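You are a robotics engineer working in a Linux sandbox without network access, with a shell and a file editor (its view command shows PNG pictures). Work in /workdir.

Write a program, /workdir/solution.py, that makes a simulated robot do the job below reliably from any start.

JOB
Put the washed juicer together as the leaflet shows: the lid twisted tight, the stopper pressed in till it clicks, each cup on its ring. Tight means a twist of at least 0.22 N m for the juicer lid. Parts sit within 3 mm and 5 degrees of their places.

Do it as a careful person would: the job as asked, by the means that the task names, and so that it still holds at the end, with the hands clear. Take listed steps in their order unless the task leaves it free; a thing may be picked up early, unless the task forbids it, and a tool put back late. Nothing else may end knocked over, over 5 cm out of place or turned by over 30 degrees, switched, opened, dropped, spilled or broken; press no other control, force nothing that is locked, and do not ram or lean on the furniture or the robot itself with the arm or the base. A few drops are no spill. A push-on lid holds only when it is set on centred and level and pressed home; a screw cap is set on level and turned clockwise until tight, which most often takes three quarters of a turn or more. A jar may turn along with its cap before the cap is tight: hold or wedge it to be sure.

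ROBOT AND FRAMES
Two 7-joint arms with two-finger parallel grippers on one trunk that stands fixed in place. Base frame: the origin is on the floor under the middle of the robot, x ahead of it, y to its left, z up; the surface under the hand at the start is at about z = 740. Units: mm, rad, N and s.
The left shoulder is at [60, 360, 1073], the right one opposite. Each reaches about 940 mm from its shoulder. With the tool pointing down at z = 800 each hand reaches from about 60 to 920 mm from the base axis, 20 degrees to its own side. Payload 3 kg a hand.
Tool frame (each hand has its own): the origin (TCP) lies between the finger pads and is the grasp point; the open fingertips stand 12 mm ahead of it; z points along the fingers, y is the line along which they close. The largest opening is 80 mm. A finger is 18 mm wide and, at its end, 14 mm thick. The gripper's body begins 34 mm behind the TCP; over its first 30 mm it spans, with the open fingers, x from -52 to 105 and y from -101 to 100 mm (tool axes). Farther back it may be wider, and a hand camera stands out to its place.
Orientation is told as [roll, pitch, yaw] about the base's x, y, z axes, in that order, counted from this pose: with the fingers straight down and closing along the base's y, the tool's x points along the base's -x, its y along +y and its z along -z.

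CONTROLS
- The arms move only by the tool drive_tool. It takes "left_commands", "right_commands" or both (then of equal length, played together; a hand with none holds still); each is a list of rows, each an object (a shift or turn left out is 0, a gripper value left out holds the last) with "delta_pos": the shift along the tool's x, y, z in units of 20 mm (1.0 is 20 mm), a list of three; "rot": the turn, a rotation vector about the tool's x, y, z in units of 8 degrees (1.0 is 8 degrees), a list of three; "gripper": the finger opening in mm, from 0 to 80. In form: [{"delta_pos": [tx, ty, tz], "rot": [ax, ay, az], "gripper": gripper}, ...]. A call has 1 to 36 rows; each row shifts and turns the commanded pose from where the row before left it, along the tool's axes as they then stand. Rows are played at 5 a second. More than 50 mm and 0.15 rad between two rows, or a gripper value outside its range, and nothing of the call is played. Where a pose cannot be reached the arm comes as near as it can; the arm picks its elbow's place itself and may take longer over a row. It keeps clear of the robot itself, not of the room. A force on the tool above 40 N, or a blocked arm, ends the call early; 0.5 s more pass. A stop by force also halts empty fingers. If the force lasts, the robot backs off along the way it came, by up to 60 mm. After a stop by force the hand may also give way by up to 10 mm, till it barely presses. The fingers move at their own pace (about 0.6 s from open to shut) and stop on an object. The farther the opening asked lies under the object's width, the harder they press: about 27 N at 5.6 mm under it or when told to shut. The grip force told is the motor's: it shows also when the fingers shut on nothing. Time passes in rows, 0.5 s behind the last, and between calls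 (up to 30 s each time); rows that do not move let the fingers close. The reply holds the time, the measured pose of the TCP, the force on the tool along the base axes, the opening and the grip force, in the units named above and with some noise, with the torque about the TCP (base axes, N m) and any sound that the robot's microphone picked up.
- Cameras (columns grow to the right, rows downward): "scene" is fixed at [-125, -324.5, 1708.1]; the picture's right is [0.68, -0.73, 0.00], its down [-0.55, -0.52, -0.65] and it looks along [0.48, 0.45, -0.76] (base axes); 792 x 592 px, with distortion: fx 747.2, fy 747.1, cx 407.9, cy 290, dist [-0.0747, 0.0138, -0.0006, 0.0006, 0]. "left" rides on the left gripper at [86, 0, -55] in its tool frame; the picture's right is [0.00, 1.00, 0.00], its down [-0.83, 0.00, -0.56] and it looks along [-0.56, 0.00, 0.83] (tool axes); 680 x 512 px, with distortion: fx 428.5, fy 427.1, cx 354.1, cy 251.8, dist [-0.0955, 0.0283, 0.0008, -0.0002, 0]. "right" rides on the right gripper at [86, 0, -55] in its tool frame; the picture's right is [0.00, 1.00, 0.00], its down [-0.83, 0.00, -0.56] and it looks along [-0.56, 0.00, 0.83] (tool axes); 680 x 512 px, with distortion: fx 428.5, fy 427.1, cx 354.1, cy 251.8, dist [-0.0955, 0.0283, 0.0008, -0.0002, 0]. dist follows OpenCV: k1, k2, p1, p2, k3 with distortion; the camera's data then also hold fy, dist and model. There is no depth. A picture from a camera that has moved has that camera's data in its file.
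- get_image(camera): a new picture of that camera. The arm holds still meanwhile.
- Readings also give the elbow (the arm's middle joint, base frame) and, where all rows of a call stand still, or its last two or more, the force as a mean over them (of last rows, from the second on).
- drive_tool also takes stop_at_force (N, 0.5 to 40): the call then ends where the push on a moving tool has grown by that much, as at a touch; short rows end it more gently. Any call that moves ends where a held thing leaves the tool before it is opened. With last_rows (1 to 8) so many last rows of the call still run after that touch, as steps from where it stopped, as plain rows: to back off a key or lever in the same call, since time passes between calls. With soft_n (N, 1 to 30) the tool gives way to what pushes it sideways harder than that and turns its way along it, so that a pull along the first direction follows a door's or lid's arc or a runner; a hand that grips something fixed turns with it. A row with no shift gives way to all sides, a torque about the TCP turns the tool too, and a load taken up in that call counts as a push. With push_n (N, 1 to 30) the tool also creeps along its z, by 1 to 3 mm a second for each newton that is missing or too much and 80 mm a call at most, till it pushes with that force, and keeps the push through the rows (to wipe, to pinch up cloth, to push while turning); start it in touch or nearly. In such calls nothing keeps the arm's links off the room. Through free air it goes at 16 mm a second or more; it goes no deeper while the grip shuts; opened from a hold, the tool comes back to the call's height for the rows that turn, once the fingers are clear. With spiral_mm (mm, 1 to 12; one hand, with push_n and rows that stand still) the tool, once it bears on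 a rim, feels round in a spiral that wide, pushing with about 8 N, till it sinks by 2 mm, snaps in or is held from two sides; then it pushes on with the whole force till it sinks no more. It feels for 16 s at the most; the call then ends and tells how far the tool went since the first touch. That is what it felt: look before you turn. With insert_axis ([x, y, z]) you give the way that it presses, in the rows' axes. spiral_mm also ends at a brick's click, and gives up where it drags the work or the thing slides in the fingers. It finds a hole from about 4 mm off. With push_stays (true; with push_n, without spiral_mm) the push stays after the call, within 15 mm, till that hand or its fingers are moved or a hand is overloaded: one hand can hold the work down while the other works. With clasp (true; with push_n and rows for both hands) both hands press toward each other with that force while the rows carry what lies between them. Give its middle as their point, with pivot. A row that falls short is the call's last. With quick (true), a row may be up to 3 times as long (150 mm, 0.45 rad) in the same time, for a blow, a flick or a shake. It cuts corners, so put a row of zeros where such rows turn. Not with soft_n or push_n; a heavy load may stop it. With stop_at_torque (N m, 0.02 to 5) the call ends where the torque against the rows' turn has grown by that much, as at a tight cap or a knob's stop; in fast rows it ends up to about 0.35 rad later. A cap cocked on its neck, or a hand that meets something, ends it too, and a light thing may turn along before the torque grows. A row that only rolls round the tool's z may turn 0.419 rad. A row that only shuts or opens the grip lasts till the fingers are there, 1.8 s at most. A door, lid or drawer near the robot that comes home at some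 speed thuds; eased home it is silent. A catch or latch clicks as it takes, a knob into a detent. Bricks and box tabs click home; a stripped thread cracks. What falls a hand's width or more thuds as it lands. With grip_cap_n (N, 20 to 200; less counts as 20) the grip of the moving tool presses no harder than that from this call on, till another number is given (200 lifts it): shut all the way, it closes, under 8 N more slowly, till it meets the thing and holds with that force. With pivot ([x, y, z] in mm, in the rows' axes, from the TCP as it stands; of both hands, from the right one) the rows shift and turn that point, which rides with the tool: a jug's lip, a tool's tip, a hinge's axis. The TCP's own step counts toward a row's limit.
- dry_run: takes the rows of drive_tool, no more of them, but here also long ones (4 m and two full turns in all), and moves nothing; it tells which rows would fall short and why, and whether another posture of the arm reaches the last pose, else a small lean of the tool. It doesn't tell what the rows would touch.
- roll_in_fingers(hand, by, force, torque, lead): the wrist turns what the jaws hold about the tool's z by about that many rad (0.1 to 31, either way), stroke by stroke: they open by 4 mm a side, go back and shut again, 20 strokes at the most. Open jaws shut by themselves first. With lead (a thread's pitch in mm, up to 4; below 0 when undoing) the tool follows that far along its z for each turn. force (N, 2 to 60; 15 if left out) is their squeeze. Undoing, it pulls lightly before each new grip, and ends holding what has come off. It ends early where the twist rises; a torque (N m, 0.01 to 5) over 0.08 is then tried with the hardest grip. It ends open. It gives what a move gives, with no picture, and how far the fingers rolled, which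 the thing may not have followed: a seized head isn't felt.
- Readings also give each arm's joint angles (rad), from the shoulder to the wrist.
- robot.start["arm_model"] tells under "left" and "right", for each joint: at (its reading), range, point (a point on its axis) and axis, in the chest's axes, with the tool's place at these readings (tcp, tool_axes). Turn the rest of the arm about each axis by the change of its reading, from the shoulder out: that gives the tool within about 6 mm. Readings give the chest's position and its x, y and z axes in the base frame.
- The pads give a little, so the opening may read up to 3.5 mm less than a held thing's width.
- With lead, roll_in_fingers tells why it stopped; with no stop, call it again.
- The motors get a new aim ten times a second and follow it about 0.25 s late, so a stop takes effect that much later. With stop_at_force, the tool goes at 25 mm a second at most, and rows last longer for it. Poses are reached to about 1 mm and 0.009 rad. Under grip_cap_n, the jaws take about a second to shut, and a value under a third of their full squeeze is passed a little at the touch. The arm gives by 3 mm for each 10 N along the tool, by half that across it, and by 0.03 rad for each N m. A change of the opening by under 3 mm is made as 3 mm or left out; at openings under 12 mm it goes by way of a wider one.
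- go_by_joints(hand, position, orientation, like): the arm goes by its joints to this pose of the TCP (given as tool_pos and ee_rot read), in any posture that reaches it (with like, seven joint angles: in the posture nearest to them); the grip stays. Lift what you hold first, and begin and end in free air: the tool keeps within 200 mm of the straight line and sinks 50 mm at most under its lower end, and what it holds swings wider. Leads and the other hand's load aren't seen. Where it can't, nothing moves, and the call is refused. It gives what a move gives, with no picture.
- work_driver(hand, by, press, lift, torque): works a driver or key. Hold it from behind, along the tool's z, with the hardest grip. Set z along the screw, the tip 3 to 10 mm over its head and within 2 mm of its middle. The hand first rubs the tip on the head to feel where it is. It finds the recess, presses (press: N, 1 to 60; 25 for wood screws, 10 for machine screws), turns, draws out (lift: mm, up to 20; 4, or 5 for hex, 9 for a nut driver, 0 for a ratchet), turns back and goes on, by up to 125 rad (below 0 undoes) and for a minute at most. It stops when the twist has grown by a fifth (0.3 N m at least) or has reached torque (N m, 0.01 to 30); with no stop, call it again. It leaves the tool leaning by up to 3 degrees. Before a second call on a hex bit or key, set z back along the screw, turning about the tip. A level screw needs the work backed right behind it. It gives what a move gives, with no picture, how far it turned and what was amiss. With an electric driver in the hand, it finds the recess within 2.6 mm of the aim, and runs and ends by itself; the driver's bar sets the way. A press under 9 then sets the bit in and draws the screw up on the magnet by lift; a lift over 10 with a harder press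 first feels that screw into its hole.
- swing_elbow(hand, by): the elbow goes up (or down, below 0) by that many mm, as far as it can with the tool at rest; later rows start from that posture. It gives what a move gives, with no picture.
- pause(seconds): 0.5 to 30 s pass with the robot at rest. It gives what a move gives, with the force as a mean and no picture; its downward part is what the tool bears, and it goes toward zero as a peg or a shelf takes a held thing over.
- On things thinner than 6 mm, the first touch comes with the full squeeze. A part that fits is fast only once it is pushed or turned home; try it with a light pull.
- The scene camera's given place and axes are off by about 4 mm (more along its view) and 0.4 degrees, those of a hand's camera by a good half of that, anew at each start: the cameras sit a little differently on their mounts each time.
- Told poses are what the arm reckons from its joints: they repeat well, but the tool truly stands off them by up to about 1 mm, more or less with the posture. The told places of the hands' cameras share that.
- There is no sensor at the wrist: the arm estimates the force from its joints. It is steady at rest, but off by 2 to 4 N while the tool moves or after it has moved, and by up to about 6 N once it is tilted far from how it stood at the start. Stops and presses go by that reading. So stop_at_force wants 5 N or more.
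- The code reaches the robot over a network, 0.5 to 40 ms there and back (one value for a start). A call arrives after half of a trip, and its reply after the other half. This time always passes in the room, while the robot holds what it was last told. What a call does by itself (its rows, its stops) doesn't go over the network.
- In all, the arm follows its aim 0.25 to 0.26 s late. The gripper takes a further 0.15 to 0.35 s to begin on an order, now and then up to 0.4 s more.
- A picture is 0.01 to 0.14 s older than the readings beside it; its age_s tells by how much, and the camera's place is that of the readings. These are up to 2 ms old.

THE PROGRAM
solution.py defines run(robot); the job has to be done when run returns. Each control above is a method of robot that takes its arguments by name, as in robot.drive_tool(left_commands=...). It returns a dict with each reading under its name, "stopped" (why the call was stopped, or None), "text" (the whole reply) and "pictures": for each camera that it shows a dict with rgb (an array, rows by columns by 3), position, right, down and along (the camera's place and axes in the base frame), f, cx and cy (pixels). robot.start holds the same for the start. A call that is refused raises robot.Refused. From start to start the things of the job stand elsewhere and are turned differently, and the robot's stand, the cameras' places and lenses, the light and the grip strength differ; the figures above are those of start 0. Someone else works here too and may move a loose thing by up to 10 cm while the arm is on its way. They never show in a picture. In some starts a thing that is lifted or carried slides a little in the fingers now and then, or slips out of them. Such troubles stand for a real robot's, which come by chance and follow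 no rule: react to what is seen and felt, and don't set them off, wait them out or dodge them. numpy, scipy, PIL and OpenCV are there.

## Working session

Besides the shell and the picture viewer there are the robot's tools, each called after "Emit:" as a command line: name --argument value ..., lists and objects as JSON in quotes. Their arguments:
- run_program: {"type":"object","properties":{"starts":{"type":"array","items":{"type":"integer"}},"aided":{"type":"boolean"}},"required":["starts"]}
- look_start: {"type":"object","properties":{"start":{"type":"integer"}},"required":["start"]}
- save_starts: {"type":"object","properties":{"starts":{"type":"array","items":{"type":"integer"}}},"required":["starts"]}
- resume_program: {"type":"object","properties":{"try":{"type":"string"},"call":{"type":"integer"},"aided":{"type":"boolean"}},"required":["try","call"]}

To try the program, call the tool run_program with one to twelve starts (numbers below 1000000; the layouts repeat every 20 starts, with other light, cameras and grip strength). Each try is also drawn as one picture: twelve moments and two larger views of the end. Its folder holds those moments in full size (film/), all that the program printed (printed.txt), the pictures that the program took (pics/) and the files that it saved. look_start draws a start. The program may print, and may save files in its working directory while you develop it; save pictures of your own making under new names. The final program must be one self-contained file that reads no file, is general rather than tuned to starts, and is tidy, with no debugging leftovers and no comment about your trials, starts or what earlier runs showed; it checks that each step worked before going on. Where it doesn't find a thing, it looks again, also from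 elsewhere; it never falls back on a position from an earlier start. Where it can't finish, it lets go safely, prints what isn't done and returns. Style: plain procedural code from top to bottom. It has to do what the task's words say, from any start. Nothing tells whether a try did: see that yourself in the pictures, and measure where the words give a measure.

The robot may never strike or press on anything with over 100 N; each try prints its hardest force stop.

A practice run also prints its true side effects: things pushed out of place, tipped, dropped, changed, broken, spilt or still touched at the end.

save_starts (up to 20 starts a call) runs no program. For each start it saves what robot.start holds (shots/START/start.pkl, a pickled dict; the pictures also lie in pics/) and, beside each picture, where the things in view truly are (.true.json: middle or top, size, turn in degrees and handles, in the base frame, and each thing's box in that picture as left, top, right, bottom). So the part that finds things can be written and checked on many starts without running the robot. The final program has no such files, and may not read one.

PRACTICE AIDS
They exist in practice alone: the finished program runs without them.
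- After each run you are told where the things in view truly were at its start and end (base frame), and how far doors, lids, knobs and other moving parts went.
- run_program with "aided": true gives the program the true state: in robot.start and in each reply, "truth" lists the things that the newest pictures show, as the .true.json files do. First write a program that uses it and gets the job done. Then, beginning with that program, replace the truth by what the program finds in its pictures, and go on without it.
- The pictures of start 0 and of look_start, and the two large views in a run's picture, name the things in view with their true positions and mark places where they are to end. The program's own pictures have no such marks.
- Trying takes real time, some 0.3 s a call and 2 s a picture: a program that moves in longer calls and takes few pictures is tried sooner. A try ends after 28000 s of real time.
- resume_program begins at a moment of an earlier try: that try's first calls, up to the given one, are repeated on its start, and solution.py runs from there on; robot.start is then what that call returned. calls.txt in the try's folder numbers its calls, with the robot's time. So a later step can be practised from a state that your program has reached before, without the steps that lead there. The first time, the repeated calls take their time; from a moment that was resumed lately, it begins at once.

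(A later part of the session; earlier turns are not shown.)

```bash
cd /workdir; cat src/e_*.py
```

```text
# ---------------------------------------------------------------- arms

SIDE = {'left': 1, 'right': -1}
OTHER = {'left': 'right', 'right': 'left'}
PARKED = {hand: np.array([480, 360 * SIDE[hand], 1260, 0, 0, 0.0]) for hand in HANDS}
JOINT_LOW = np.array([-2.7, -1.6, -1.0, 0.2, -2.7, 0.12, -3.5])
JOINT_HIGH = np.array([2.7, 1.6, 1.0, 3.02, 2.7, 3.0, 1.93])


def posture(hand, poses):
    """Joint angles, wrist and elbow for poses of a hand, with the elbow up, and the arm's stretch."""
    side, axes = SIDE[hand], tool_axes(poses.reshape(-1, 6)).reshape(*poses.shape[:-1], 3, 3)
    shoulder, z = np.array([60, 360 * side, 1073.0]), axes[..., 2]
    upper, fore = np.hypot(316, 82.5), np.hypot(384, 82.5)

    def angle(a, b, about):
        return np.arctan2((np.cross(a, b) * about).sum(-1), (a * b).sum(-1))

    def swung(by):
        return np.sin(by)[..., None] * out + np.cos(by)[..., None] * UP

    flange = poses[..., :3] - 207 * z
    along = unit((flange - shoulder) * [1, 1, 0]) - 0.5 * UP
    for _ in range(8):
        offset = unit(along - (along * z).sum(-1, keepdims=True) * z)
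        wrist = flange - 88 * offset
        stretch, out = np.linalg.norm(wrist - shoulder, axis=-1), unit((wrist - shoulder) * [1, 1, 0])
        dip = np.arccos((wrist - shoulder)[..., 2] / stretch)
        rise = dip - np.arccos(np.clip((upper ** 2 + stretch ** 2 - fore ** 2) / (2 * upper * stretch), -1, 1))
        fall = dip + np.arccos(np.clip((fore ** 2 + stretch ** 2 - upper ** 2) / (2 * fore * stretch), -1, 1))
        fall += np.arctan2(82.5, 384)
        along = swung(fall)
    lean = rise - np.arctan2(82.5, 316)
    joints = np.stack([-side * np.arctan2(out[..., 1], out[..., 0]), lean, 0 * lean, fall - lean,
                       -side * angle(np.cross(UP, out), unit(np.cross(along, z)), along),
                       np.arccos(np.clip((along * z).sum(-1), -1, 1)),
                       wrap(np.pi / 4 - side * angle(offset, -axes[..., 0], z)) - np.pi / 4], -1)
    return joints, wrist, shoulder + upper * swung(rise), stretch


def strain(hand, poses):
    """A cost for poses that are near the end of the arm's range; infinite beyond it."""
    joints, _, _, stretch = posture(hand, poses)
    room = np.minimum(joints - JOINT_LOW, JOINT_HIGH - joints).min(-1)
    cost = 0.03 * np.maximum(stretch - 640, 0) ** 2 + 600 * np.maximum(0.35 - room, 0) ** 2
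    return np.where((room > 0) & (stretch < 712), cost, np.inf)


def unwound(hand, poses):
    """The same poses with the yaw counted within the range of the wrist."""
    poses = np.array(poses, float)
    middle = np.arctan2(poses[..., 1] - 360 * SIDE[hand], poses[..., 0] - 60) - SIDE[hand] * np.pi / 4
    poses[..., 5] = middle + wrap(poses[..., 5] - middle)
    return poses


def moved(pose, offset):
    return pose + np.append(offset, [0, 0, 0])


def pose_from(hand, tools):
    angles = Rotation.from_matrix(tools[..., :3, :3] @ TOOL_DOWN).as_euler('xyz')
    return unwound(hand, np.concatenate([tools[..., :3, 3], angles], -1))


def act(control, **arguments):
    reply = getattr(state['robot'], control)(**arguments)
    if 'left_tool_pos' in reply:
        state['readings'] = reply
        state['snapped'] |= 'heard: snap' in reply['text']
    return reply


def reading(hand, name):
    return state['readings'][hand + '_' + name]


def pose_of(hand):
    return unwound(hand, [*reading(hand, 'tool_pos'), *reading(hand, 'ee_rot')])


def between(a, b, step, turn):
    count = int(max(np.linalg.norm((b - a)[:3]) / step, np.linalg.norm((b - a)[3:]) / turn)) + 1
    return np.linspace(a, b, count + 1)


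def rows_through(hand, poses, step=40.0, turn=0.13):
    """Rows that lead from where the hand is through the poses, with a halt at each corner."""
    rows, last = [], pose_of(hand)
    for pose in poses:
        way = between(last, pose, step, turn)
        axes = tool_axes(way)
        rows += [{}] if rows else []
        for i in range(len(way) - 1):
            rows.append({'delta_pos': ((way[i + 1] - way[i])[:3] @ axes[i] / 20).tolist(),
                         'rot': (Rotation.from_matrix(axes[i].T @ axes[i + 1]).as_rotvec() / (8 * DEG)).tolist()})
        last = pose
    return rows


def move(hand, *poses, step=40.0, turn=0.13, **options):
    """Moves through the poses in straight lines; gives the last reply."""
    rows = rows_through(hand, poses, step, turn)
    for first in range(0, len(rows), 36):
        reply = act('drive_tool', **{hand + '_commands': rows[first:first + 36]}, **options)
        if reply['stopped'] or 'out of reach' in reply['text']:
            break
    return reply


def feel(hand, pose, step=5.0, force=6.0):
    """Moves slowly toward a pose till something is touched; gives the way that is left. As the force
    reading is noisy, a stop counts as a touch only if a second push gets no farther."""
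    left = np.inf
    for _ in range(5):
        stopped = move(hand, pose, step=step, stop_at_force=force)['stopped']
        before, left = left, np.linalg.norm((pose - pose_of(hand))[:3])
        if not stopped or left < 4.5 or before - left < 1.5:
            break
    check_hold(hand)
    return left


def nudge(hand, up):
    """Raises the aim of the hand, or lowers it; against something that gives a steady push."""
    return act('drive_tool', **{hand + '_commands': rows_through(hand, [moved(pose_of(hand), up * UP)], 15) + [{}]})


def check_hold(hand):
    """Makes sure that the load of a hand is still in it. A weak grip is read again after a while."""
    def empty():
        return reading(hand, 'grip_width') < 1.2 or reading(hand, 'finger_force') < 1.5

    if hand in held and empty() and act('pause', seconds=1.5) and empty():
        name, inside = held.pop(hand)
        state['lost'][name] = (tool_frame(pose_of(hand)) @ inside)[:3, 3]
        raise Trouble('the %s is not in the %s hand' % (name, hand))


def set_grip(hand, opening):
    if abs(reading(hand, 'grip_width') - opening) > 1:
        act('drive_tool', **{hand + '_commands': [{'gripper': float(opening)}]})


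def look(hand):
    picture = act('get_image', camera=hand)['pictures'][hand]
    return make_view(picture, hand, tool_frame(pose_of(hand)), reading(hand, 'grip_width'))


# ---------------------------------------------------------------- keeping clear

def hand_balls(opening):
    """Balls that enclose the hand, as rows of x, y, z and radius in the tool frame."""
    parts = [(x, side * (opening / 2 + y), z, r) for side in (1, -1) for out, z, y, r in
             ((6.5, 9, 7, 3), (3, 5, 7, 7), (3, -2, 7, 7), (3, -9, 8, 8), (3, -17, 11, 10), (3, -26, 14, 12)) for x in (-out, out)]
    parts += [(x, y, -46, 12) for x in (-10, 10) for y in np.linspace(-91, 91, 13)]
    parts += [(0, y, -78, 33) for y in np.linspace(-73, 73, 5)]
    parts += [(-38, 0, -60, 20), (86, -5, -66, 19), (86, 5, -66, 19), (55, 0, -82, 14), (0, -60, -127, 36),
              (0, 0, -135, 50), (0, 0, -175, 54), (0, 0, -207, 64)]
    return np.array(parts, float)


def balls(hand, poses, opening, load=None):
    """Centres and radii of balls that enclose the hand, its forearm and its load, a (name, place in the tool)."""
    parts = hand_balls(opening)
    if load:
        skin = SHAPES[load[0]]['skin']
        parts = np.vstack([parts, [(*point, 2) for point in carry(load[1], skin[::len(skin) // 90 + 1])]])
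    _, wrist, elbow, _ = posture(hand, poses)
    arm = wrist[:, None] + np.linspace(0, 1, 6)[:, None] * (elbow - wrist)[:, None]
    centres = poses[:, None, :3] + np.einsum('pij,bj->pbi', tool_axes(poses), parts[:, :3])
    return np.concatenate([centres, arm], 1), np.append(parts[:, 3], [64] * 6)


def clearance(hand, poses, opening, things, other, load=None):
    """For each pose: the room to the table, the other arm and each thing, and how far the hand
    sticks out of the area in which the things were found, beyond which there may be walls."""
    centres, radii = balls(hand, poses, opening, load)
    theirs, their_radii = balls(OTHER[hand], other[None], 80)
    mine, large = radii > 15, their_radii > 15
    apart = np.linalg.norm(centres[:, mine, None] - theirs[0, large], axis=-1) - radii[mine, None] - their_radii[large]
    room = [(centres[..., 2] - radii).min(1) - TABLE, apart.min((1, 2)) - 10]
    for name, place in things:
        points = local(place, centres)
        gaps = np.linalg.norm(points - SHAPES[name]['middle'], axis=-1) - SHAPES[name]['reach']
        near = gaps < radii + 30
        gaps[near] = gap(name, points[near])
        room.append((gaps - radii).min(1))
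    left, right, back = state['area']
    beyond = np.maximum.reduce([centres[..., 1] - left, right - centres[..., 1], centres[..., 0] - back]) + radii
    return np.stack(room, 1), np.maximum(beyond.max(1), 0)


def smooth(hand, poses):
    """Whether the arm can follow each row of poses without a leap of its joints."""
    leaps = abs(np.diff(posture(hand, poses)[0], axis=-2)).max((-1, -2))
    return np.isfinite(strain(hand, poses[..., 1:, :])).all(-1) & (leaps < 0.6)


def routes(hand, goal):
    """Clear ways to a pose, each up or down, across, and up or down, the best first. A hand that leans
    may straighten on the way. Those that come near the other arm or stick out of the work area are
    left till last."""
    start = pose_of(hand)
    around = (reading(hand, 'grip_width'), scene(), pose_of(OTHER[hand]), held.get(hand))
    ends, stuck_out = clearance(hand, np.array([start, goal]), *around)
    hubs = [(start + goal)[:2] / 2, [480, 200 * SIDE[hand]], [0.5 * min(start[0], goal[0]) + 180, (start + goal)[1] / 2]]
    choices, doubtful = [], []
    for z in [start[2], goal[2], *np.arange(min(start[2], goal[2], 980) + 20, 1200, 30)]:
        for lean in (1, 0) if abs(np.append(start[3:5], goal[3:5])).max() > 20 * DEG else [1]:
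            a, b = [np.array([*pose[:2], z, *pose[3:5] * lean, pose[5]]) for pose in (start, goal)]
            bends = [[a, np.append(hub, a[2:]), np.append(hub, last[2:]), last]
                     for hub in hubs for last in (b, moved(b, max(goal[2] - z, 0) * UP))]
            for way in [[a, b]] + bends:
                length = sum(np.linalg.norm((q - p)[:3]) for p, q in zip([start, *way], [*way, goal]))
                choices.append((length + 0.2 * abs(z - 1020) + 40 * len(way) - 100 * lean, way))
    for _, way in sorted(choices, key=lambda choice: choice[0]):
        legs = [between(start, way[0], 15, 0.12), np.vstack([between(p, q, 15, 0.12) for p, q in zip(way, way[1:])]),
                between(way[-1], goal, 15, 0.12)]
        poses = np.vstack(legs)
        if not smooth(hand, poses[np.isfinite(strain(hand, poses)).argmax():]):
            continue
        room, beyond = clearance(hand, poses, *around)
        first, last = [np.minimum(end, 2) - 1.5 + np.minimum(25 * abs(leg - pose)[:, 3:].max(1, keepdims=True), 11)
                       for end, leg, pose in zip(ends, legs[::2], (start, goal))]
        across = np.tile(np.append(110, np.full(room.shape[1] - 1, 12)), (len(legs[1]), 1))
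        short = (np.vstack([first, across, last]) - room).max(0)
        doubt = max(short[1], beyond.max() - stuck_out.max() - 8)
        corners = [start, *way, goal]
        corners = [q for p, q in zip(corners, corners[1:]) if abs(q - p).max() > 1e-6] or [goal]
        if np.delete(short, 1).max() <= 0:
            if doubt <= 0:
                yield corners
            elif doubt < 60:
                doubtful.append((doubt, corners))
    yield from [corners for _, corners in sorted(doubtful, key=lambda entry: entry[0])]


def in_reach(hand, poses):
    rows = [row for row in rows_through(hand, poses, 150, 0.5) if row]
    return 'fall short' not in state['robot'].dry_run(**{hand + '_commands': rows[:36]})['text']


def raise_elbow(hand):
    """The elbow wanders as the arm moves; far from the top it could meet a wall."""
    if np.linalg.norm(reading(hand, 'elbow') - posture(hand, pose_of(hand))[2]) > 60:
        act('swing_elbow', hand=hand, by=300)


def travel(hand, goal):
    """Takes a hand to a pose by a clear way."""
    goal = unwound(hand, goal)
    for _, way in zip(range(12), routes(hand, goal)):
        if in_reach(hand, way):
            for leg in [way[:-1], way[-1:]] if len(way) > 1 and way[-2][2] > goal[2] + 60 else [way]:
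                raise_elbow(hand)
                stopped = move(hand, *leg)['stopped']
                check_hold(hand)
                if stopped or np.linalg.norm((pose_of(hand) - leg[-1])[:3]) > 12:
                    raise Trouble('the %s hand was stopped on its way' % hand)
            return raise_elbow(hand)
    raise Trouble('no clear way for the %s hand' % hand)


def park(hand):
    if abs(pose_of(hand) - PARKED[hand]).max() > 5:
        travel(hand, PARKED[hand])
```

```bash
cd /workdir; cat src/f_*.py src/g_*.py
```

```text
# ---------------------------------------------------------------- choosing hands and grips

def grip(*waists, pitch=0, play=13.0, shut=0.0):
    """How a part is held. A waist is (z, width, back, out): the fingers shut at the height z, where the
    part is so wide, on its axis or on a wall that is so far out, and the TCP stays back from that spot.
    The first waist and the pitch serve to seat the part, the others to pick it up when it has fallen.
    The fingers are told to shut to the opening given, and let go by opening by the play."""
    return dict(waists=waists, pitch=pitch, play=play, shut=shut)


GRIPS = {
    'bowl': grip((40, 3, 0, 48.25)),
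    'seal': grip((8, 33.5, 10, 0), play=5.5, shut=32.5),
    'cage': grip((51.5, 4, 9, 43.4), (3.5, 4, 9, 43.4)),
    'strainer': grip((59.5, 3, 9, 37.8), (3, 49, 8, 0)),
    'auger': grip((66, 22, 6, 0), (68, 22, 7, 0), (39, 55, 0, 0)),
    'lid': grip((81, 49, 0, 0), play=18.0),
    'gate': grip((26.3, 27, 9, 0), (21, 27, 5, 0), (21, 10, 7, 0), (10, 27, 5, 0), pitch=-15),
    'stopper': grip((16.8, 22, 8.5, 0), (18.5, 22, 8.5, 0), (2.5, 11.6, 9, 0), pitch=-15, play=16.0),
    'hopper': grip((41.5, 3, 9, 42.9), (6, 58, 8, 0)),
    'pusher': grip((76, 28, 6, 0), (24, 38, 0, 0)),
    'pulp cup': grip((63, 59, 0, 0), (15, 55, 0, 0), pitch=55, play=17.0),
    'juice cup': grip((63, 59, 0, 0), (15, 55, 0, 0), pitch=55, play=17.0),
}
WIDER = 21.0
NOT_STANDING = 700.0

# In the order of the leaflet: the part on which it sits, its x and z there, the height over its seat
# at which it is clear of everything, and the one at which it is about to enter a narrow fit.
SEATS = {
    'bowl': ('motor', 0, 95, 60, 14),
    'seal': ('motor', 0, 95.3, 65, 36),
    'cage': ('bowl', 0, 4, 75, 52),
    'strainer': ('bowl', 0, 4, 85, 22),
    'auger': ('motor', 0, 108, 85, 30),
    'lid': ('bowl', 0, 40, 75, 17),
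    'gate': ('bowl', 82.5, 13, 50, 22),
    'stopper': ('bowl', -90, 18, 45, 16),
    'hopper': ('lid', 0, 83, 45, 17),
    'pusher': ('lid', 0, 52.5, 100, 50),
    'pulp cup': ('motor', 100, 6.3, 30, 4),
    'juice cup': ('motor', -100, 6.3, 30, 4),
}


def seat(name):
    base, x, z = SEATS[name][:3]
    return (where[base] if base in state['built'] else seat(base)) @ frame([x, 0, z])


def foot_of(name, place):
    return carry(place, SHAPES[name]['skin'])[:, 2].min()


def raised(name, place):
    """Whether a part at a place is on the juicer."""
    return foot_of(name, place) > TABLE + (4 if 'cup' in name else 9)


def scene_at(name):
    """The other things as they will stand when it is the turn of this part."""
    earlier = list(SEATS)[:list(SEATS).index(name)]
    return [(other, seat(other) if other in earlier and other not in state['built'] else place) for other, place in scene(name)]


def way_for(purpose, name, pose):
    """The poses by which a hand comes to 'take' a part, to 'leave' it on the table or to 'seat' it.
    Cups slide in from the side, under the outlets."""
    if purpose == 'take':
        return [moved(pose, -75 * tool_axes(pose)[:, 2]), pose]
    high, low = [moved(pose, lift * UP) for lift in (SEATS[name][3:] if purpose == 'seat' else (45, 12))]
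    if purpose == 'seat' and 'cup' in name:
        return [moved(high, 55 * heading(pose[5])), moved(low, 55 * heading(pose[5])), low, pose]
    return [high, low, pose]


def rate(purpose, hand, name, poses, opening, things, least=1.5):
    """A cost for each pose: for strain, for lack of room, and for reaching across."""
    ways = np.array([[moved(way[0], 40 * UP), *way] for way in [way_for(purpose, name, pose) for pose in poses]])
    ways = np.concatenate([ways, (ways[:, 1:] + ways[:, :-1]) / 2], 1)
    room, beyond = clearance(hand, ways.reshape(-1, 6), min(opening, 80), things, PARKED[OTHER[hand]])
    room, beyond = room.reshape(*ways.shape[:2], -1).min(1), beyond.reshape(ways.shape[:2]).max(1)
    weights = [0.3, 1] + [0.2 if other == name else 1 for other, _ in things]
    costs = strain(hand, ways).max(1) + np.maximum(16 - room, 0) ** 2 @ weights + 4 * beyond + 0.3 * beyond ** 2
    costs += 4 * wrap(poses[:, 5]) ** 2 + 0.002 * np.maximum(-SIDE[hand] * poses[:, 1], 0) ** 2
    costs += 1500 * ~smooth(hand, np.linspace(ways[:, 1], moved(ways[:, 1], 160 * UP) * [1, 1, 1, 0, 0, 1], 12, axis=1))
    return np.where(room.min(1) > least, costs, np.inf)


def lowest(tools, opening):
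    """How far down the hand reaches from each of its places."""
    parts = hand_balls(opening)
    return (tools[:, 2, :3] @ parts[:, :3].T - parts[:, 3]).min(1) + tools[:, 2, 3]


def holds(name, place, waist, spare):
    """The ways to hold a part by a waist with the hand above it, as rows of (pitch, side, turn), and the
    tool's places in the part's own frame. Spare holds serve only to move a part on the table."""
    (z, width, back, out), tilt = waist, tilt_of(place)
    pitches = [GRIPS[name]['pitch']] if not spare else range(-170, 171, 5) if tilt > FALLEN else range(-40, 31, 10)
    turns = range(0, 360, 180 if name == 'gate' and not spare else 15)
    ways = np.array([(pitch, side, turn) for pitch in pitches for side in ((1, -1) if out else [0]) for turn in turns])
    level = wrap(np.arctan2(place[2, 1], place[2, 0]), 15 * DEG) * (FALLEN < tilt < np.pi - FALLEN)
    tools = np.tile(np.eye(4), (len(ways), 1, 1))
    tools[:, :3, :3] = Rotation.from_euler('yz', ways[:, ::2] * DEG + [0, level]).as_matrix() @ TOOL_DOWN
    tools[:, :3, 3] = z * UP + out * ways[:, 1:2] * tools[:, :3, 1] - back * tools[:, :3, 2]
    _, slope, lean = (place @ tools)[:, 2, :3].T
    fitting = (-lean > np.cos(62 * DEG)) & (abs(slope) < np.sin((17 if spare else 25) * DEG))
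    ways, tools, lean = ways[fitting], tools[fitting], lean[fitting]
    if tilt > FALLEN:
        too_low = max(foot_of(name, place), TABLE) + 2 - lowest(place @ tools, width + WIDER)
        tools[:, :3, 3] += (np.maximum(too_low, 0) / lean)[:, None] * tools[:, :3, 2]
    return ways, tools


def spare_costs(ways, tools, width):
    """Costs of spare holds: it is best if the part can be set down standing without the hand meeting the table."""
    room, pitch = lowest(tools, width), abs(ways[:, 0])
    standing = 0.3 * np.maximum(16 - room, 0) ** 2 + 8 * np.maximum(pitch - 55, 0)
    return np.where((room > 1.5) & (pitch <= 80), standing, NOT_STANDING + 6 * pitch)


def pad_costs(name, tools, width):
    """Costs of holds on a fallen part: the pads must shut on the waist alone, and cover enough of it."""
    parts = hand_balls(width + 2)
    pads = np.array([(x, max(width / 2 - 1.5, 0), z) for x in range(-8, 9, 2) for z in range(-9, 12, 2)])
    covered = (gap(name, np.array([carry(tool, pads) for tool in tools])) < 0).sum(1)
    free = (gap(name, np.array([carry(tool, parts[:, :3]) for tool in tools])) - parts[:, 3]).min(1) > -1.5
    return np.where(free & (covered > 5), 600 / (covered + 1), np.inf)


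def options(purpose, name, place, things, spare=False, limit=np.inf):
    """The cost and the best pose for each way to hold a part at a place, by (hand, waist, pitch, side, turn).
    Holds that cost more than the limit in themselves are left out."""
    period, x, fallen, found = SHAPES[name]['period'], SEATS[name][1], tilt_of(place) > FALLEN, {}
    for waist in GRIPS[name]['waists'][:None if spare and fallen else 1]:
        ways, tools = holds(name, place, waist, spare)
        own = 200 * wrap(ways[:, 2] * DEG, np.pi / 2) ** 2 * (name == 'gate')
        if spare and len(ways):
            own += spare_costs(ways, tools, waist[1]) + (pad_costs(name, tools, waist[1]) if fallen else 0)
        ways, tools, own = ways[own < limit], tools[own < limit], own[own < limit]
        for hand in HANDS if len(ways) else ():
            poses = pose_from(hand, place @ tools)
            opening = waist[1] + (WIDER if purpose == 'take' else GRIPS[name]['play'])
            costs = own + rate(purpose, hand, name, poses, opening, things + [(name, place)], -1 if raised(name, place) else 1.5)
            if spare:
                costs += 100 * poses[:, 4] ** 2 + 1500 * poses[:, 3] ** 2
            if purpose == 'seat':
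                best_yaw = yaw_of(place) + ((0 if x * GRIPS[name]['pitch'] > 0 else np.pi) if x else np.pi / 2)
                costs += 60 * wrap(poses[:, 5] - best_yaw, 2 * np.pi if x else np.pi) ** 2
            for (pitch, side, turn), cost, pose in zip(ways.tolist(), costs, poses):
                key = (hand, waist, pitch, side, turn % round(period / DEG) if period else 0)
                cost += 150 * state['failed'].count((name, key))
                if cost < found.get(key, (np.inf,))[0]:
                    found[key] = (cost, pose)
    return found


def cheapest(takes, seats=None):
    """The cheapest hold to take a part that, if seats are given, also serves to seat it; or None."""
    costs = {key: takes[key][0] + (seats[key][0] if seats else 0) for key in takes if seats is None or key in seats}
    return min(costs, key=costs.get) if costs else None


def spare_take(name, place, things, limit=np.inf):
    """The cost, hold and pose of the easiest way to take a part from among the things."""
    takes = options('take', name, place, things, True, limit)
    key = cheapest(takes)
    return (takes[key][0], key, takes[key][1]) if key else (np.inf, None, None)


def free_spots(name):
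    """Places on the table, among the places where the things were found, the roomiest first."""
    hull, chosen = state['table'], []
    (x0, y0), (x1, y1) = hull.min(0), hull.max(0)
    spots = np.array([(x, y, TABLE) for x in np.arange(x0, x1, 20) for y in np.arange(y0, y1, 20)
                      if cv2.pointPolygonTest(hull, (float(x), float(y)), False) > 0])
    room = [gap(other, local(place, spots + 3 * UP)) for other, place in scene(name)]
    room = np.min(room + [np.linalg.norm(spots - spot, axis=1) - 20 for spot in state['blocked']], 0) - SHAPES[name]['radius']
    for k in np.argsort(0.03 * np.linalg.norm(spots[:, :2] - [480, 0], axis=1) - np.minimum(room, 70)):
        if room[k] > 20 and all(np.linalg.norm(spots[k] - spot) > 50 for spot in chosen):
            chosen.append(spots[k])
    return chosen[:40]


def plans_to_leave(hand, stance, rest):
    """Plans to let the load of a hand go in a stance, from which it comes to rest on the table, each as
    (cost, place, pose). From there it has to be able to go on: to its seat, or to be stood up."""
    name, inside = held[hand]
    standing, plans = tilt_of(rest) < FALLEN, []
    later = scene_at(name) if standing else scene()
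    seats = options('seat', name, seat(name), later) if standing else None
    for spot in free_spots(name):
        turned = np.array([upright(spot, yaw) for yaw in np.arange(0, 360, 15) * DEG])
        poses = pose_from(hand, turned @ stance @ np.linalg.inv(inside))
        costs = rate('leave', hand, name, poses, reading(hand, 'grip_width') + GRIPS[name]['play'], scene(), 0.5)
        for k in np.argsort(costs)[:np.isfinite(costs).sum():24 if standing and not SHAPES[name]['period'] else 3]:
            if standing:
                takes = options('take', name, turned[k], later)
                key = cheapest(takes, seats)
                then = takes[key][0] + seats[key][0] if key else np.inf
            else:
                then = min(spare_take(name, turned[k] @ rest, later, NOT_STANDING)[0], 2 * NOT_STANDING)
            plans += [(costs[k] + then, turned[k] @ stance, poses[k])] if then < np.inf else []
        if sum(plan[0] < NOT_STANDING for plan in plans) > 9 or len(plans) > 100:
            break
    return plans


def plan_to_leave(hand):
    """A place on the table for the load of a hand, and the pose to leave it there: standing if that can
    be done, else lying, or tipped so far that it will come to lie."""
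    name, inside = held[hand]
    pitch = np.arctan2(inside[0, 2], -inside[2, 2])
    plans = plans_to_leave(hand, np.eye(4), np.eye(4)) if abs(pitch) < 83 * DEG else []
    for tilt in {max(map(abs, rest)) for rest in SHAPES[name]['rests']} | {180} if not plans else ():
        ideal = pitch - np.sign(pitch) * tilt * DEG
        for lean in {np.clip(ideal, -limit, limit) for limit in (35 * DEG, 55 * DEG)}:
            if abs(lean - ideal) < 40 * DEG * (tilt < 180) + 1e-6:
                turns = [tool_axes([0, 0, 0, 0, angle, 0]) @ inside[:3, :3] for angle in (lean, ideal)]
                plans += plans_to_leave(hand, *[laid_down(name, turn) for turn in turns])
    if not plans:
        raise Trouble('no room on the table for the ' + name)
    return min(plans, key=lambda plan: plan[0])[1:]


def plan_to_shove(name):
    """The hand, and the poses at the two ends of a push that brings a part out into the open."""
    skin, foot, plans = carry(where[name], SHAPES[name]['skin']), max(foot_of(name, where[name]), TABLE), []
    middle = carry(where[name], SHAPES[name]['middle'])
    turns = np.array([[0, 0, 0, 0, pitch, yaw] for pitch in (-35, -15, 0, 25, 55) for yaw in range(0, 360, 30)]) * DEG
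    tools = np.array([tool_frame(turn) for turn in turns])
    for way in map(heading, np.arange(0, 360, 20) * DEG):
        room = [min(gap(other, local(place, skin + far * way + 2 * UP)).min() for other, place in scene(name)) for far in (15, 40, 65)]
        if min(room) < 0 or cv2.pointPolygonTest(state['table'], (middle + 65 * way)[:2].tolist(), False) < 0:
            continue
        turns[:, :2] = (middle - (((middle - skin) @ way).max() + 22) * way - 12 * tools[:, :3, 2])[:, :2]
        turns[:, 2] = foot + 2.5 - lowest(tools, 8)
        for hand in HANDS:
            first, last = unwound(hand, turns), unwound(hand, moved(turns, 75 * way))
            costs = rate('take', hand, name, first, 8, scene()) + rate('take', hand, name, last, 8, scene(name)) - 4 * min(room[-1], 60)
            costs[abs(first - last)[:, 5] > 1] = np.inf
            plans.append((costs.min(), hand, first[costs.argmin()], last[costs.argmin()]))
    cost, *plan = min(plans, key=lambda plan: plan[0], default=[np.inf])
    if cost == np.inf:
        raise Trouble('no hand can get at the ' + name)
    return plan


# ---------------------------------------------------------------- looking round

# Where the left hand looks from, as x, y, pitch and yaw in degrees; the right hand mirrors it.
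STATIONS = [(560, 330, 0, 70), (640, 340, 0, 0), (640, 340, 22, 0), (450, 340, 28, 0),
            (450, 120, 28, 0), (640, 120, 22, 0), (640, 120, 0, 0), (560, 260, 0, -90)]
LOOK_HEIGHT = 1085
LOW, HIGH = np.array([230, -480]), np.array([1000, 740])
SURE, SEEN = 0.42, 0.25


def look_from(hand, pose):
    park(OTHER[hand])
    set_grip(hand, 80)
    travel(hand, pose)
    return look(hand)


def sweep():
    """Pictures of the whole table."""
    views = []
    for hand in HANDS:
        poses = np.array([[x, SIDE[hand] * y, LOOK_HEIGHT, 0, pitch * DEG, SIDE[hand] * yaw * DEG] for x, y, pitch, yaw in STATIONS])
        room = clearance(hand, poses, 80, scene(), PARKED[OTHER[hand]])[0].min(1)
        views += [look_from(hand, pose) for pose in poses[room > 20]]
    return views


def views_of(point, heights, number=3):
    """Pictures of a point from several sides, each from the least of the heights over it that is safe."""
    stations = {hand: [] for hand in HANDS}
    for hand in HANDS:
        for yaw in np.arange(-135, 136, 45) * DEG:
            poses = unwound(hand, [[*point + high * UP - ahead * (high + 40) * heading(yaw), 0, pitch * DEG, yaw]
                                   for pitch, ahead in ((-10, 0.6), (0, 0.4), (22, 0.08)) for high in heights])
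            room, beyond = clearance(hand, poses, 80, scene(), PARKED[OTHER[hand]])
            costs = strain(hand, poses) + 0.3 * (poses[:, 2] - point[2]) + 10 * yaw ** 2 - 0.05 * SIDE[hand] * point[1]
            costs = np.where((room.min(1) > 25) & (beyond == 0), np.minimum(costs, 900), 999)
            stations[hand].append((costs.min(), yaw, poses[costs.argmin()]))
        stations[hand] = sorted(stations[hand], key=lambda station: station[0])[:number]
    hand = min(HANDS, key=lambda hand: sum(station[0] for station in stations[hand]))
    return [look_from(hand, pose) for cost, _, pose in sorted(stations[hand], key=lambda station: station[1]) if cost < 900]


def better(*findings):
    """The best of some findings, each a (quality, place)."""
    return max(findings, key=lambda finding: finding[0])


def best_fit(views, name, place, spreads, pivot=None):
    """Fits a thing within each spread in turn; a later, wider one has to fit clearly better.
    Gives how well the views bear the thing out, and its place."""
    best = (-1.0, place)
    for spread in spreads:
        result = fit(views, [(name, place)], surroundings(name), spread, pivot)
        if merit(result) > best[0] + 0.1:
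            best = (merit(result), result['motion'] @ place)
    return best


def surroundings(*without):
    """All things but the named ones, with those in the hands."""
    loads = [(name, tool_frame(pose_of(hand)) @ inside) for hand, (name, inside) in held.items() if name not in without]
    return scene(*without) + loads


def on_seat(name, ideal, views):
    """Looks for a part on its seat, where it may be cocked."""
    turn = 2.0 * bool(SHAPES[name]['period'])
    spreads = [freedom([1.2, 1.2, 0.7], [0.5, 0.5, turn]), freedom([4, 4, 5], [5, 5, 2 * turn])]
    return best_fit(views, name, ideal, spreads, carry(ideal, SHAPES[name]['middle']))


def anyhow(views, name, low, high):
    """Looks for a part that stands or lies on the table between two corners."""
    return better(search(views, name, low, high), search_fallen(views, name, odd_spots(views, name, low, high)))


def right_way_up(views, place):
    """The gate differs from itself upside down only by the taper at its foot, which shows as a double edge."""
    turned = place @ shifted(np.array([0, 0, 0, 0, np.pi, 0]), SHAPES['gate']['middle'])
    findings = [best_fit(views, 'gate', way, [leeway('gate', way, 1.5, 2)], carry(way, SHAPES['gate']['middle'])) for way in (place, turned)]
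    return max(findings, key=lambda finding: finding[0] - 0.02 * finding[1][2, 2])


def find(name):
    """Looks for a lost part: on its seat if it was lost there, on the table close by, then all over."""
    near, goal, views, best = state['lost'][name], seat(name), [], (0.0, None)
    if near[2] > TABLE + 4 and np.linalg.norm((near - goal[:3, 3])[:2]) < 80:
        seen = views_of(goal[:3, 3], (130, 180, 230))
        best = better(best, on_seat(name, goal, seen), on_seat(name, frame(12 * UP) @ goal, seen))
    if best[0] < SURE:
        views = views_of(np.append(near[:2], TABLE), (200, 270, 345))
        best = better(best, anyhow(views, name, near[:2] - 170, near[:2] + 170))
    if best[0] < (SURE if best[0] == 0 or tilt_of(best[1]) < FALLEN else 0.33):
        best = better(best, anyhow(views + sweep(), name, LOW, HIGH))
    if best[0] > 0 and not raised(name, best[1]) and (tilt_of(best[1]) > FALLEN or best[0] < SURE or name == 'gate'):
        where[name] = best[1]
        spot = np.append(carry(best[1], SHAPES[name]['middle'])[:2], TABLE)
        views = views_of(spot, SHAPES[name]['reach'] + np.array([60, 90, 120, 170, 230]))
        del where[name]
        best = better(search(views, name, spot[:2] - 25, spot[:2] + 25), search_fallen(views, name, [spot]))
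        best = right_way_up(views, best[1]) if name == 'gate' and best[0] > SEEN else best
    if best[0] < SEEN:
        raise Trouble('the %s is not to be seen' % name)
    where[name] = best[1]
    del state['lost'][name]


def lose(name):
    state['lost'][name] = carry(where.pop(name), SHAPES[name]['middle'] * [1, 1, 0])


def note_area():
    """Notes how far the things reach to the left, to the right and to the back: so far there is no wall."""
    skin = np.vstack([carry(place, SHAPES[name]['skin']) for name, place in scene()])
    state['area'] = (max(skin[:, 1].max() + 25, 470), min(skin[:, 1].min() - 25, -470), skin[:, 0].max() + 25)
    state['table'] = cv2.convexHull(np.array([place[:2, 3] for _, place in scene()], np.float32))[:, 0]


def survey():
    """Finds all things, and from them the true places of the cameras and the room there is to work in."""
    views, doubtful = sweep(), []
    for name in list(SHAPES)[:-2]:
        quality, place = search(views, name, LOW, HIGH, 3.0 if name in ('motor', 'leaflet') else 1.5)
        if name == 'motor':
            if quality < SEEN:
                raise Trouble('the motor is not to be seen')
            ways_round = [place, place @ upright([0, 0, 0], np.pi)]
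            results = [fit(views, [(name, place)], [], on_table(name)) for place in ways_round]
            k = np.argmax([merit(result) for result in results])
            where[name] = results[k]['motion'] @ ways_round[k]
            calibrate(views, [name])
        elif quality > SEEN or name in SEATS:
            where[name] = place
        if name in SEATS and quality < SURE:
            doubtful.append(name)
    for _ in range(2):
        calibrate(views, [name for name in where if name != 'leaflet' and name not in doubtful])
    for name in doubtful:
        lose(name)
    note_area()
    for name in doubtful:
        find(name)
    note_area()


def see_load(hand, view):
    """Measures how a part sits in the fingers."""
    name, inside = held[hand]
    turn, axes = bool(SHAPES[name]['period']), upright([0, 0, 0], pose_of(hand)[5])[:3, :3]
    along = 2.5 if GRIPS[name]['waists'][0][3] and not turn else 1.2
    spreads = [freedom([along, 0.8, 0.8], [0.7, 0.7, 3 * turn], axes), freedom([4, 1.5, 5], [4, 8, 8 * turn], axes)]
    quality, place = best_fit([view], name, view['tool'] @ inside, spreads, view['tool'][:3, 3])
    if quality > SEEN:
        held[hand] = (name, np.linalg.inv(view['tool']) @ place)


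def see_seat(name, view):
    """Measures where the seat of a part is."""
    base = SEATS[name][0]
    old, turn = where[base], 2.0 if base == 'bowl' else 0.2 if base == 'motor' else 0
    quality, place = best_fit([view], base, old, [freedom([1, 1, 0.5], [0, 0, turn]), freedom([4, 4, 0.5], [0, 0, 2 * turn])])
    if quality > SEEN:
        where[base] = upright([*place[:2, 3], old[2, 3]], yaw_of(place))
    return seat(name)
```

```bash
cd /workdir; cat src/h_*.py
```

```text
# ---------------------------------------------------------------- taking and putting

def settle(hand, pose):
    """Makes a short move to a pose, and a second one if the arm has stuck short of it."""
    for _ in range(2):
        if np.linalg.norm((pose - pose_of(hand))[:3]) > 0.35 or abs(pose - pose_of(hand))[3:].max() > 0.008:
            move(hand, pose, step=15)
    check_hold(hand)


def centre_on(hand, name, pose, close=False):
    """Looks at a part that is to be taken, and moves the pose for that with it. From close by, the
    fingers may hide too much of it."""
    old = where[name]
    spreads = [leeway(name, old, 2.0, 2.0), leeway(name, old, 5.0, 8.0)]
    quality, place = best_fit([look(hand)], name, old, spreads, carry(old, SHAPES[name]['middle']))
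    if close and quality < 0.33 and tilt_of(old) > FALLEN:
        return pose
    if quality < SEEN or np.linalg.norm(carry(place - old, SHAPES[name]['middle'])) > 10:
        lose(name)
        raise Trouble('the %s is not where it was' % name)
    if tilt_of(old) < 2 * DEG:
        place[2, 3] = old[2, 3]
    where[name] = place
    return pose_from(hand, place @ np.linalg.inv(old) @ tool_frame(pose))


def reach_for(name, hand, pose, width):
    """Brings the open fingers round a part; gives the pose in which they are to shut."""
    park(OTHER[hand])
    set_grip(hand, min(width + WIDER, 80))
    travel(hand, way_for('take', name, pose)[0])
    pose = centre_on(hand, name, pose)
    move(hand, moved(pose, -45 * tool_axes(pose)[:, 2]), step=15, stop_at_force=10)
    if feel(hand, pose) > 4.5:
        raise Trouble('something is in the way to the ' + name)
    return centre_on(hand, name, pose, close=True)


def take(name, key, pose):
    """Takes a part by a hold, and lifts it clear."""
    (hand, (_, width, _, on_wall)), hold = key[:2], GRIPS[name]
    state['failed'].append((name, key))
    pose = reach_for(name, hand, pose, width)
    settle(hand, pose)
    act('drive_tool', **{hand + '_commands': [{'gripper': width + 6}, {'gripper': hold['shut']}, {}]})
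    found = reading(hand, 'grip_width')
    if not on_wall and not hold['shut'] and all(abs(found + 1 - waist[1]) > max(2.8, 0.09 * waist[1]) for waist in hold['waists']):
        set_grip(hand, min(width + WIDER, 80))
        lose(name)
        raise Trouble('the %s is not as wide as it should be' % name)
    place = where.pop(name)
    if name == 'gate' and tilt_of(place) < FALLEN:
        place = place @ upright([0, 0, 0], wrap(pose[5] + (found < 16) * np.pi / 2 - yaw_of(place), np.pi))
    held[hand] = (name, np.linalg.inv(tool_frame(pose_of(hand))) @ place)
    check_hold(hand)
    state['failed'].pop()
    move(hand, *way_for('seat', name, pose)[-2::-1] if raised(name, place) else [moved(pose, 30 * UP)], step=12)
    check_hold(hand)


def aim(hand, place, pose):
    """The pose, near the given one, in which the hand holds its load upright at a place."""
    name, inside = held[hand]
    yaw, period = yaw_of(tool_frame(pose) @ inside), SHAPES[name]['period']
    yaw += wrap(yaw_of(place) - yaw, period) if period else 0
    return pose_from(hand, upright(place[:3, 3], yaw) @ np.linalg.inv(inside))


def back_off(hand, way):
    """Goes back along a way."""
    offset = (pose_of(hand) - way[-1]) * [1, 1, 0, 1, 1, 1]
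    move(hand, *[pose + offset for pose in way[-3::-1]], step=15, stop_at_force=12)


def let_go(hand, way):
    """Opens the fingers and backs off along the way by which the load came."""
    name, inside = held.pop(hand)
    where[name] = tool_frame(pose_of(hand)) @ inside
    set_grip(hand, min(reading(hand, 'grip_width') + GRIPS[name]['play'], 80))
    back_off(hand, way)


def set_aside(hand, fallen=False):
    """Puts the load of a hand down on the table. One that had fallen over is looked at from all sides."""
    name = held[hand][0]
    place, pose = plan_to_leave(hand)
    standing = tilt_of(place) < FALLEN
    state['blocked'].append(place[:3, 3])
    travel(hand, way_for('leave', name, pose)[0])
    if standing:
        see_load(hand, look(hand))
        pose = aim(hand, place, pose)
    way = way_for('leave', name, pose)
    settle(hand, way[0])
    move(hand, way[1], step=15, stop_at_force=10)
    if feel(hand, moved(pose, -8 * UP), step=2.5) > 14:
        raise Trouble('something is in the way on the table')
    state['blocked'].pop()
    let_go(hand, way)
    if standing and not fallen:
        where[name] = upright([*where[name][:2, 3], TABLE], yaw_of(where[name]))
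        centre_on(hand, name, pose)
    else:
        lose(name)
        find(name)


def shove(name):
    hand, first, last = plan_to_shove(name)
    park(OTHER[hand])
    set_grip(hand, 8)
    travel(hand, way_for('take', name, first)[0])
    if feel(hand, first) < 4.5:
        move(hand, last, step=5, stop_at_force=12)
    move(hand, way_for('take', name, pose_of(hand))[0], step=15)
    lose(name)
    find(name)


def move_on_table(name):
    """Moves a part to a better place. If no hand can take it, moves a part that is in the way, or pushes it."""
    _, key, pose = spare_take(name, where[name], scene(name))
    if key:
        fallen = tilt_of(where[name]) > FALLEN
        take(name, key, pose)
        return set_aside(key[0], fallen)
    for other, place in sorted(scene(name, *state['built']), key=lambda thing: np.linalg.norm((thing[1] - where[name])[:2, 3]))[:3]:
        if other in SEATS and spare_take(name, where[name], scene(name, other))[1] and spare_take(other, place, scene(other))[1]:
            return move_on_table(other)
    shove(name)


def fetch(name):
    """Takes a part so that it can go on its seat, after moving it on the table if it is hard to get at.
    Gives the hand and its pose for the seat."""
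    for tries in range(4):
        takes, seats = options('take', name, where[name], scene(name)), options('seat', name, seat(name), scene(name))
        key = cheapest(takes, seats)
        if key and (tries or takes[key][0] < 180 or takes[key][0] < spare_take(name, where[name], scene(name))[0] + 180):
            take(name, key, takes[key][1])
            return key[0], seats[key][1]
        move_on_table(name)
    raise Trouble('no hand can bring the %s to its seat' % name)


def line_up(hand, name, pose):
    """Sees the load and its seat in one picture; gives the pose that brings them together."""
    view = look(hand)
    see_load(hand, view)
    return aim(hand, see_seat(name, view), pose)


def height_of_load(hand):
    name, inside = held[hand]
    return (tool_frame(pose_of(hand)) @ inside)[2, 3] - seat(name)[2, 3]


def turn_in_auger(hand):
    """Turns the auger under a light push till it drops on to the hexagon of the shaft."""
    for _ in range(24):
        if height_of_load(hand) < 8:
            return
        act('drive_tool', **{hand + '_commands': [{'rot': [0, 0, 1 / 6]}] * 3}, push_n=5)
        check_hold(hand)


def lower(hand, name, way):
    """Lets the load down on to its seat; where it catches, lifts it and tries a little to one side.
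    Gives the way by which it went."""
    settle(hand, way[0])
    for step in way[1:-1]:
        if feel(hand, step) > 4.5:
            raise Trouble('something is in the way of the ' + name)
    pose = way[-1]
    for far, angle in ((0, 0), (0, 0), (1.1, 180), (1.1, 0), (1, 90), (1, 270), (2.2, 180), (2.2, 0), (2, 70), (2, 250)):
        way = way_for('seat', name, line_up(hand, name, pose))
        aside = far * heading(pose[5] + angle * DEG)
        pose = moved(way[-1], aside)
        settle(hand, moved(way[-2], aside))
        for lift in np.arange(way[-2][2] - pose[2] - 8, 0, -16):
            if feel(hand, moved(pose, lift * UP), step=2.5) > 2:
                break
        else:
            feel(hand, moved(pose, -3 * UP), step=2.5)
        if name == 'auger' and 8 < height_of_load(hand) < 17:
            turn_in_auger(hand)
            pose = np.append(pose[:3], pose_of(hand)[3:])
            feel(hand, moved(pose, -3 * UP), step=2.5)
        if height_of_load(hand) < (6.5 if name == 'lid' else 3):
            return way_for('seat', name, pose)
        move(hand, moved(pose_of(hand), (way[-2] - pose_of(hand))[2] * UP), step=10)
        check_hold(hand)
    raise Trouble('the %s does not go on to its seat' % name)


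def twist(hand, last_yaw):
    """Turns the lid that a hand grips clockwise, at most to a yaw; tells whether it is tight then.
    The torque reading is noisy, so it has to stay well over what is asked."""
    torques = []
    for _ in range(80):
        left = pose_of(hand)[5] - last_yaw
        if left < 6 * DEG:
            return False
        if len(torques) > 9 or not torques:
            rows = [{'rot': [0, 0, 0.42]}] * min(int(left / (3.4 * DEG)), 16)
            torques = [0.0] if act('drive_tool', **{hand + '_commands': rows}, push_n=5, stop_at_torque=0.4)['stopped'] else []
        else:
            act('drive_tool', **{hand + '_commands': [{'rot': [0, 0, 0.1]}, {}, {}]})
            torques.append(reading(hand, 'wrist_torque')[2])
            if torques[-1] > 0.75 or np.mean(torques[-2:]) > 0.6 or sum(torques[-6:]) > 6 * 0.48:
                return True
    return False


def stroke_of(hand):
    """A cost, and the poses at the two ends of the longest turn that a hand can give the lid."""
    z, width = GRIPS['lid']['waists'][0][:2]
    poses = unwound(hand, [[*where['lid'][:3, 3] + z * UP, 0, 0, yaw] for yaw in np.arange(0, 360, 10) * DEG])
    poses = poses[np.argsort(poses[:, 5])]
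    room, beyond = clearance(hand, poses, width + WIDER, scene('lid'), PARKED[OTHER[hand]])
    costs = np.where((room.min(1) > 12) & (beyond == 0), strain(hand, poses), np.inf)
    free = np.nonzero(costs < costs.min() + 5)[0]
    stroke = poses[max(np.split(free, np.nonzero(np.diff(free) > 1)[0] + 1), key=len)]
    if len(stroke) < 3:
        return np.inf, None, None
    return costs.min() + 5 * max(22 - len(stroke), 0), stroke[-1], stroke[0]


def tighten_lid():
    """Screws the lid down, stroke by stroke. The bowl turns along to the side of its notch; once the
    lid is tight, both are turned back to the middle."""
    hand, width = min(HANDS, key=lambda hand: stroke_of(hand)[0]), GRIPS['lid']['waists'][0][1]
    cost, first, last = stroke_of(hand)
    if cost == np.inf:
        raise Trouble('no room to turn the lid')
    pose, tight = reach_for('lid', hand, first, width), False
    for _ in range(8):
        settle(hand, pose)
        set_grip(hand, 0)
        tight = twist(hand, last[5])
        end = pose_of(hand)
        move(hand, end + [0, 0, 0, 0, 0, (4.5 if tight else 1) * DEG], turn=0.03)
        set_grip(hand, width + WIDER)
        if tight:
            break
        pose[:3] = end[:3]
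        move(hand, pose, turn=0.4)
    move(hand, moved(pose_of(hand), 75 * UP), step=15, stop_at_force=12)
    where['lid'][2, 3] = seat('lid')[2, 3]
    if not tight:
        raise Trouble('the lid does not get tight')
    check_seated(hand, 'lid')


def resting(name):
    """Where a part comes to rest on its seat: the lid is higher till it is screwed down."""
    return frame(4 * UP * (name == 'lid' and name not in state['built'])) @ seat(name)


def sits(name):
    """Whether a part is on its seat. The seal only has to be on its shaft, as it is pressed down later."""
    place, ideal, period = where[name], resting(name), SHAPES[name]['period']
    off = np.linalg.norm((place - ideal)[:3, 3] * [1, 1, 0.1 if name == 'seal' else 1])
    turn = wrap(yaw_of(place) - yaw_of(ideal), period) if period else 0
    if off > (2.3 if 'cup' in name else 3) or max(tilt_of(place), abs(turn)) > 5 * DEG:
        return False
    where[name] = upright([*place[:2, 3], ideal[2, 3]], yaw_of(place))
    return True


def check_seated(hand, name):
    """Looks at a part that has been let go, and notes where it sits."""
    view = look(hand)
    see_seat(name, view)
    quality, where[name] = on_seat(name, resting(name), [view])
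    if quality < SEEN:
        lose(name)
    if quality < SEEN or not sits(name):
        raise Trouble('the %s does not sit right' % name)


def touch_top(hand, name, pose):
    """Comes down with the fingertips on to a part that is on its seat; gives how high its top is felt."""
    axes = tool_axes(pose)
    edge = 12 * axes[:, 2] - 9 * np.sign(round(axes[2, 0], 1)) * axes[:, 0]
    pose = np.append(where[name][:3, 3] + SHAPES[name]['height'] * UP - edge, pose[3:])
    travel(hand, moved(pose, 25 * UP))
    settle(hand, moved(pose, 12 * UP))
    feel(hand, moved(pose, -4 * UP), step=2.5)
    return (pose_of(hand) - pose)[2]


def press_seal():
    """Pushes the seal down its shaft, which stands between the fingers."""
    where['seal'] = seat('seal')
    seats = options('seat', 'seal', where['seal'], scene('seal'))
    if not seats:
        raise Trouble('no hand can get at the seal')
    key = min(seats, key=lambda key: seats[key][0] + np.linalg.norm((pose_of(key[0]) - seats[key][1])[:3]))
    hand = key[0]
    park(OTHER[hand])
    set_grip(hand, 21)
    touch_top(hand, 'seal', seats[key][1])
    nudge(hand, -3)
    high = pose_of(hand)[2] - 12 - where['seal'][2, 3] - SHAPES['seal']['height']
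    nudge(hand, 60)
    if high > 3:
        raise Trouble('the seal does not go down')


def press_stopper():
    """Presses the stopper till it snaps in, while the other hand holds the far side of the bowl down."""
    presser = 'left' if where['stopper'][1, 3] > where['gate'][1, 3] else 'right'
    holder = OTHER[presser]
    park(holder)
    for hand, name in ((presser, 'stopper'), (holder, 'gate')):
        inward = (where['bowl'] - where[name])[:2, 3]
        pose = unwound(hand, [*where[name][:3, 3], 0, -15 * DEG, np.arctan2(inward[1], inward[0])])
        set_grip(hand, 0)
        if abs(touch_top(hand, name, pose)) > 4:
            raise Trouble('the top of the %s is not felt where it should be' % name)
    nudge(holder, -1)
    depth = 0
    while not state['snapped'] and depth < 16 and reading(presser, 'ft_force')[2] < 34:
        nudge(presser, -1.5)
        depth += 1.5
    nudge(presser, depth + 25)
    nudge(holder, 25)
    if not state['snapped']:
        raise Trouble('the stopper does not click')


def put_on(name):
    state['snapped'] = False
    if not sits(name):
        hand, pose = fetch(name)
        travel(hand, way_for('seat', name, pose)[0])
        way = way_for('seat', name, line_up(hand, name, pose))
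        try:
            way = lower(hand, name, way)
        except Trouble:
            back_off(hand, way)
            raise
        let_go(hand, way)
        check_seated(hand, name)
    state['built'].append(name)


def make_room(name):
    """Moves a part out from where the juicer, as it grows, would shut it in."""
    then = spare_take(name, where[name], scene_at(name))[0]
    if then > 200 and spare_take(name, where[name], scene(name))[0] < then - 200:
        move_on_table(name)


def empty_hands():
    for hand in HANDS:
        if pose_of(hand)[2] < 1100:
            move(hand, moved(pose_of(hand), 60 * UP), step=15, stop_at_force=12)
            check_hold(hand)
    for hand in list(held):
        set_aside(hand)


def recover():
    """Gets the hands up and empty, and finds what has gone missing."""
    empty_hands()
    for name in list(state['lost']):
        find(name)


def persist(step, *arguments):
    """Does a step, and after a mishap does it again; tells whether it worked."""
    for attempt in range(8):
        try:
            if attempt:
                recover()
            step(*arguments)
            return True
        except (Trouble, state['robot'].Refused) as trouble:
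            print('Trouble:', trouble)
    return False


def run(robot):
    state.update(robot=robot, readings=robot.start, area=(470, -470, 900), built=['motor'], failed=[], blocked=[], lost={}, snapped=False)
    after = {'seal': press_seal, 'lid': tighten_lid, 'stopper': press_stopper}
    steps = [(survey,)] + [(make_room, name) for name in SEATS]
    for name in SEATS:
        steps += [(put_on, name)] + ([(after[name],)] if name in after else [])
    done = all(persist(*step) for step in steps)
    state['lost'].clear()
    if held:
        persist(empty_hands)
    for hand in HANDS:
        persist(park, hand)
    print('The juicer is put together.' if done else 'Not done: ' + ', '.join(name for name in SEATS if name not in state['built']))
```

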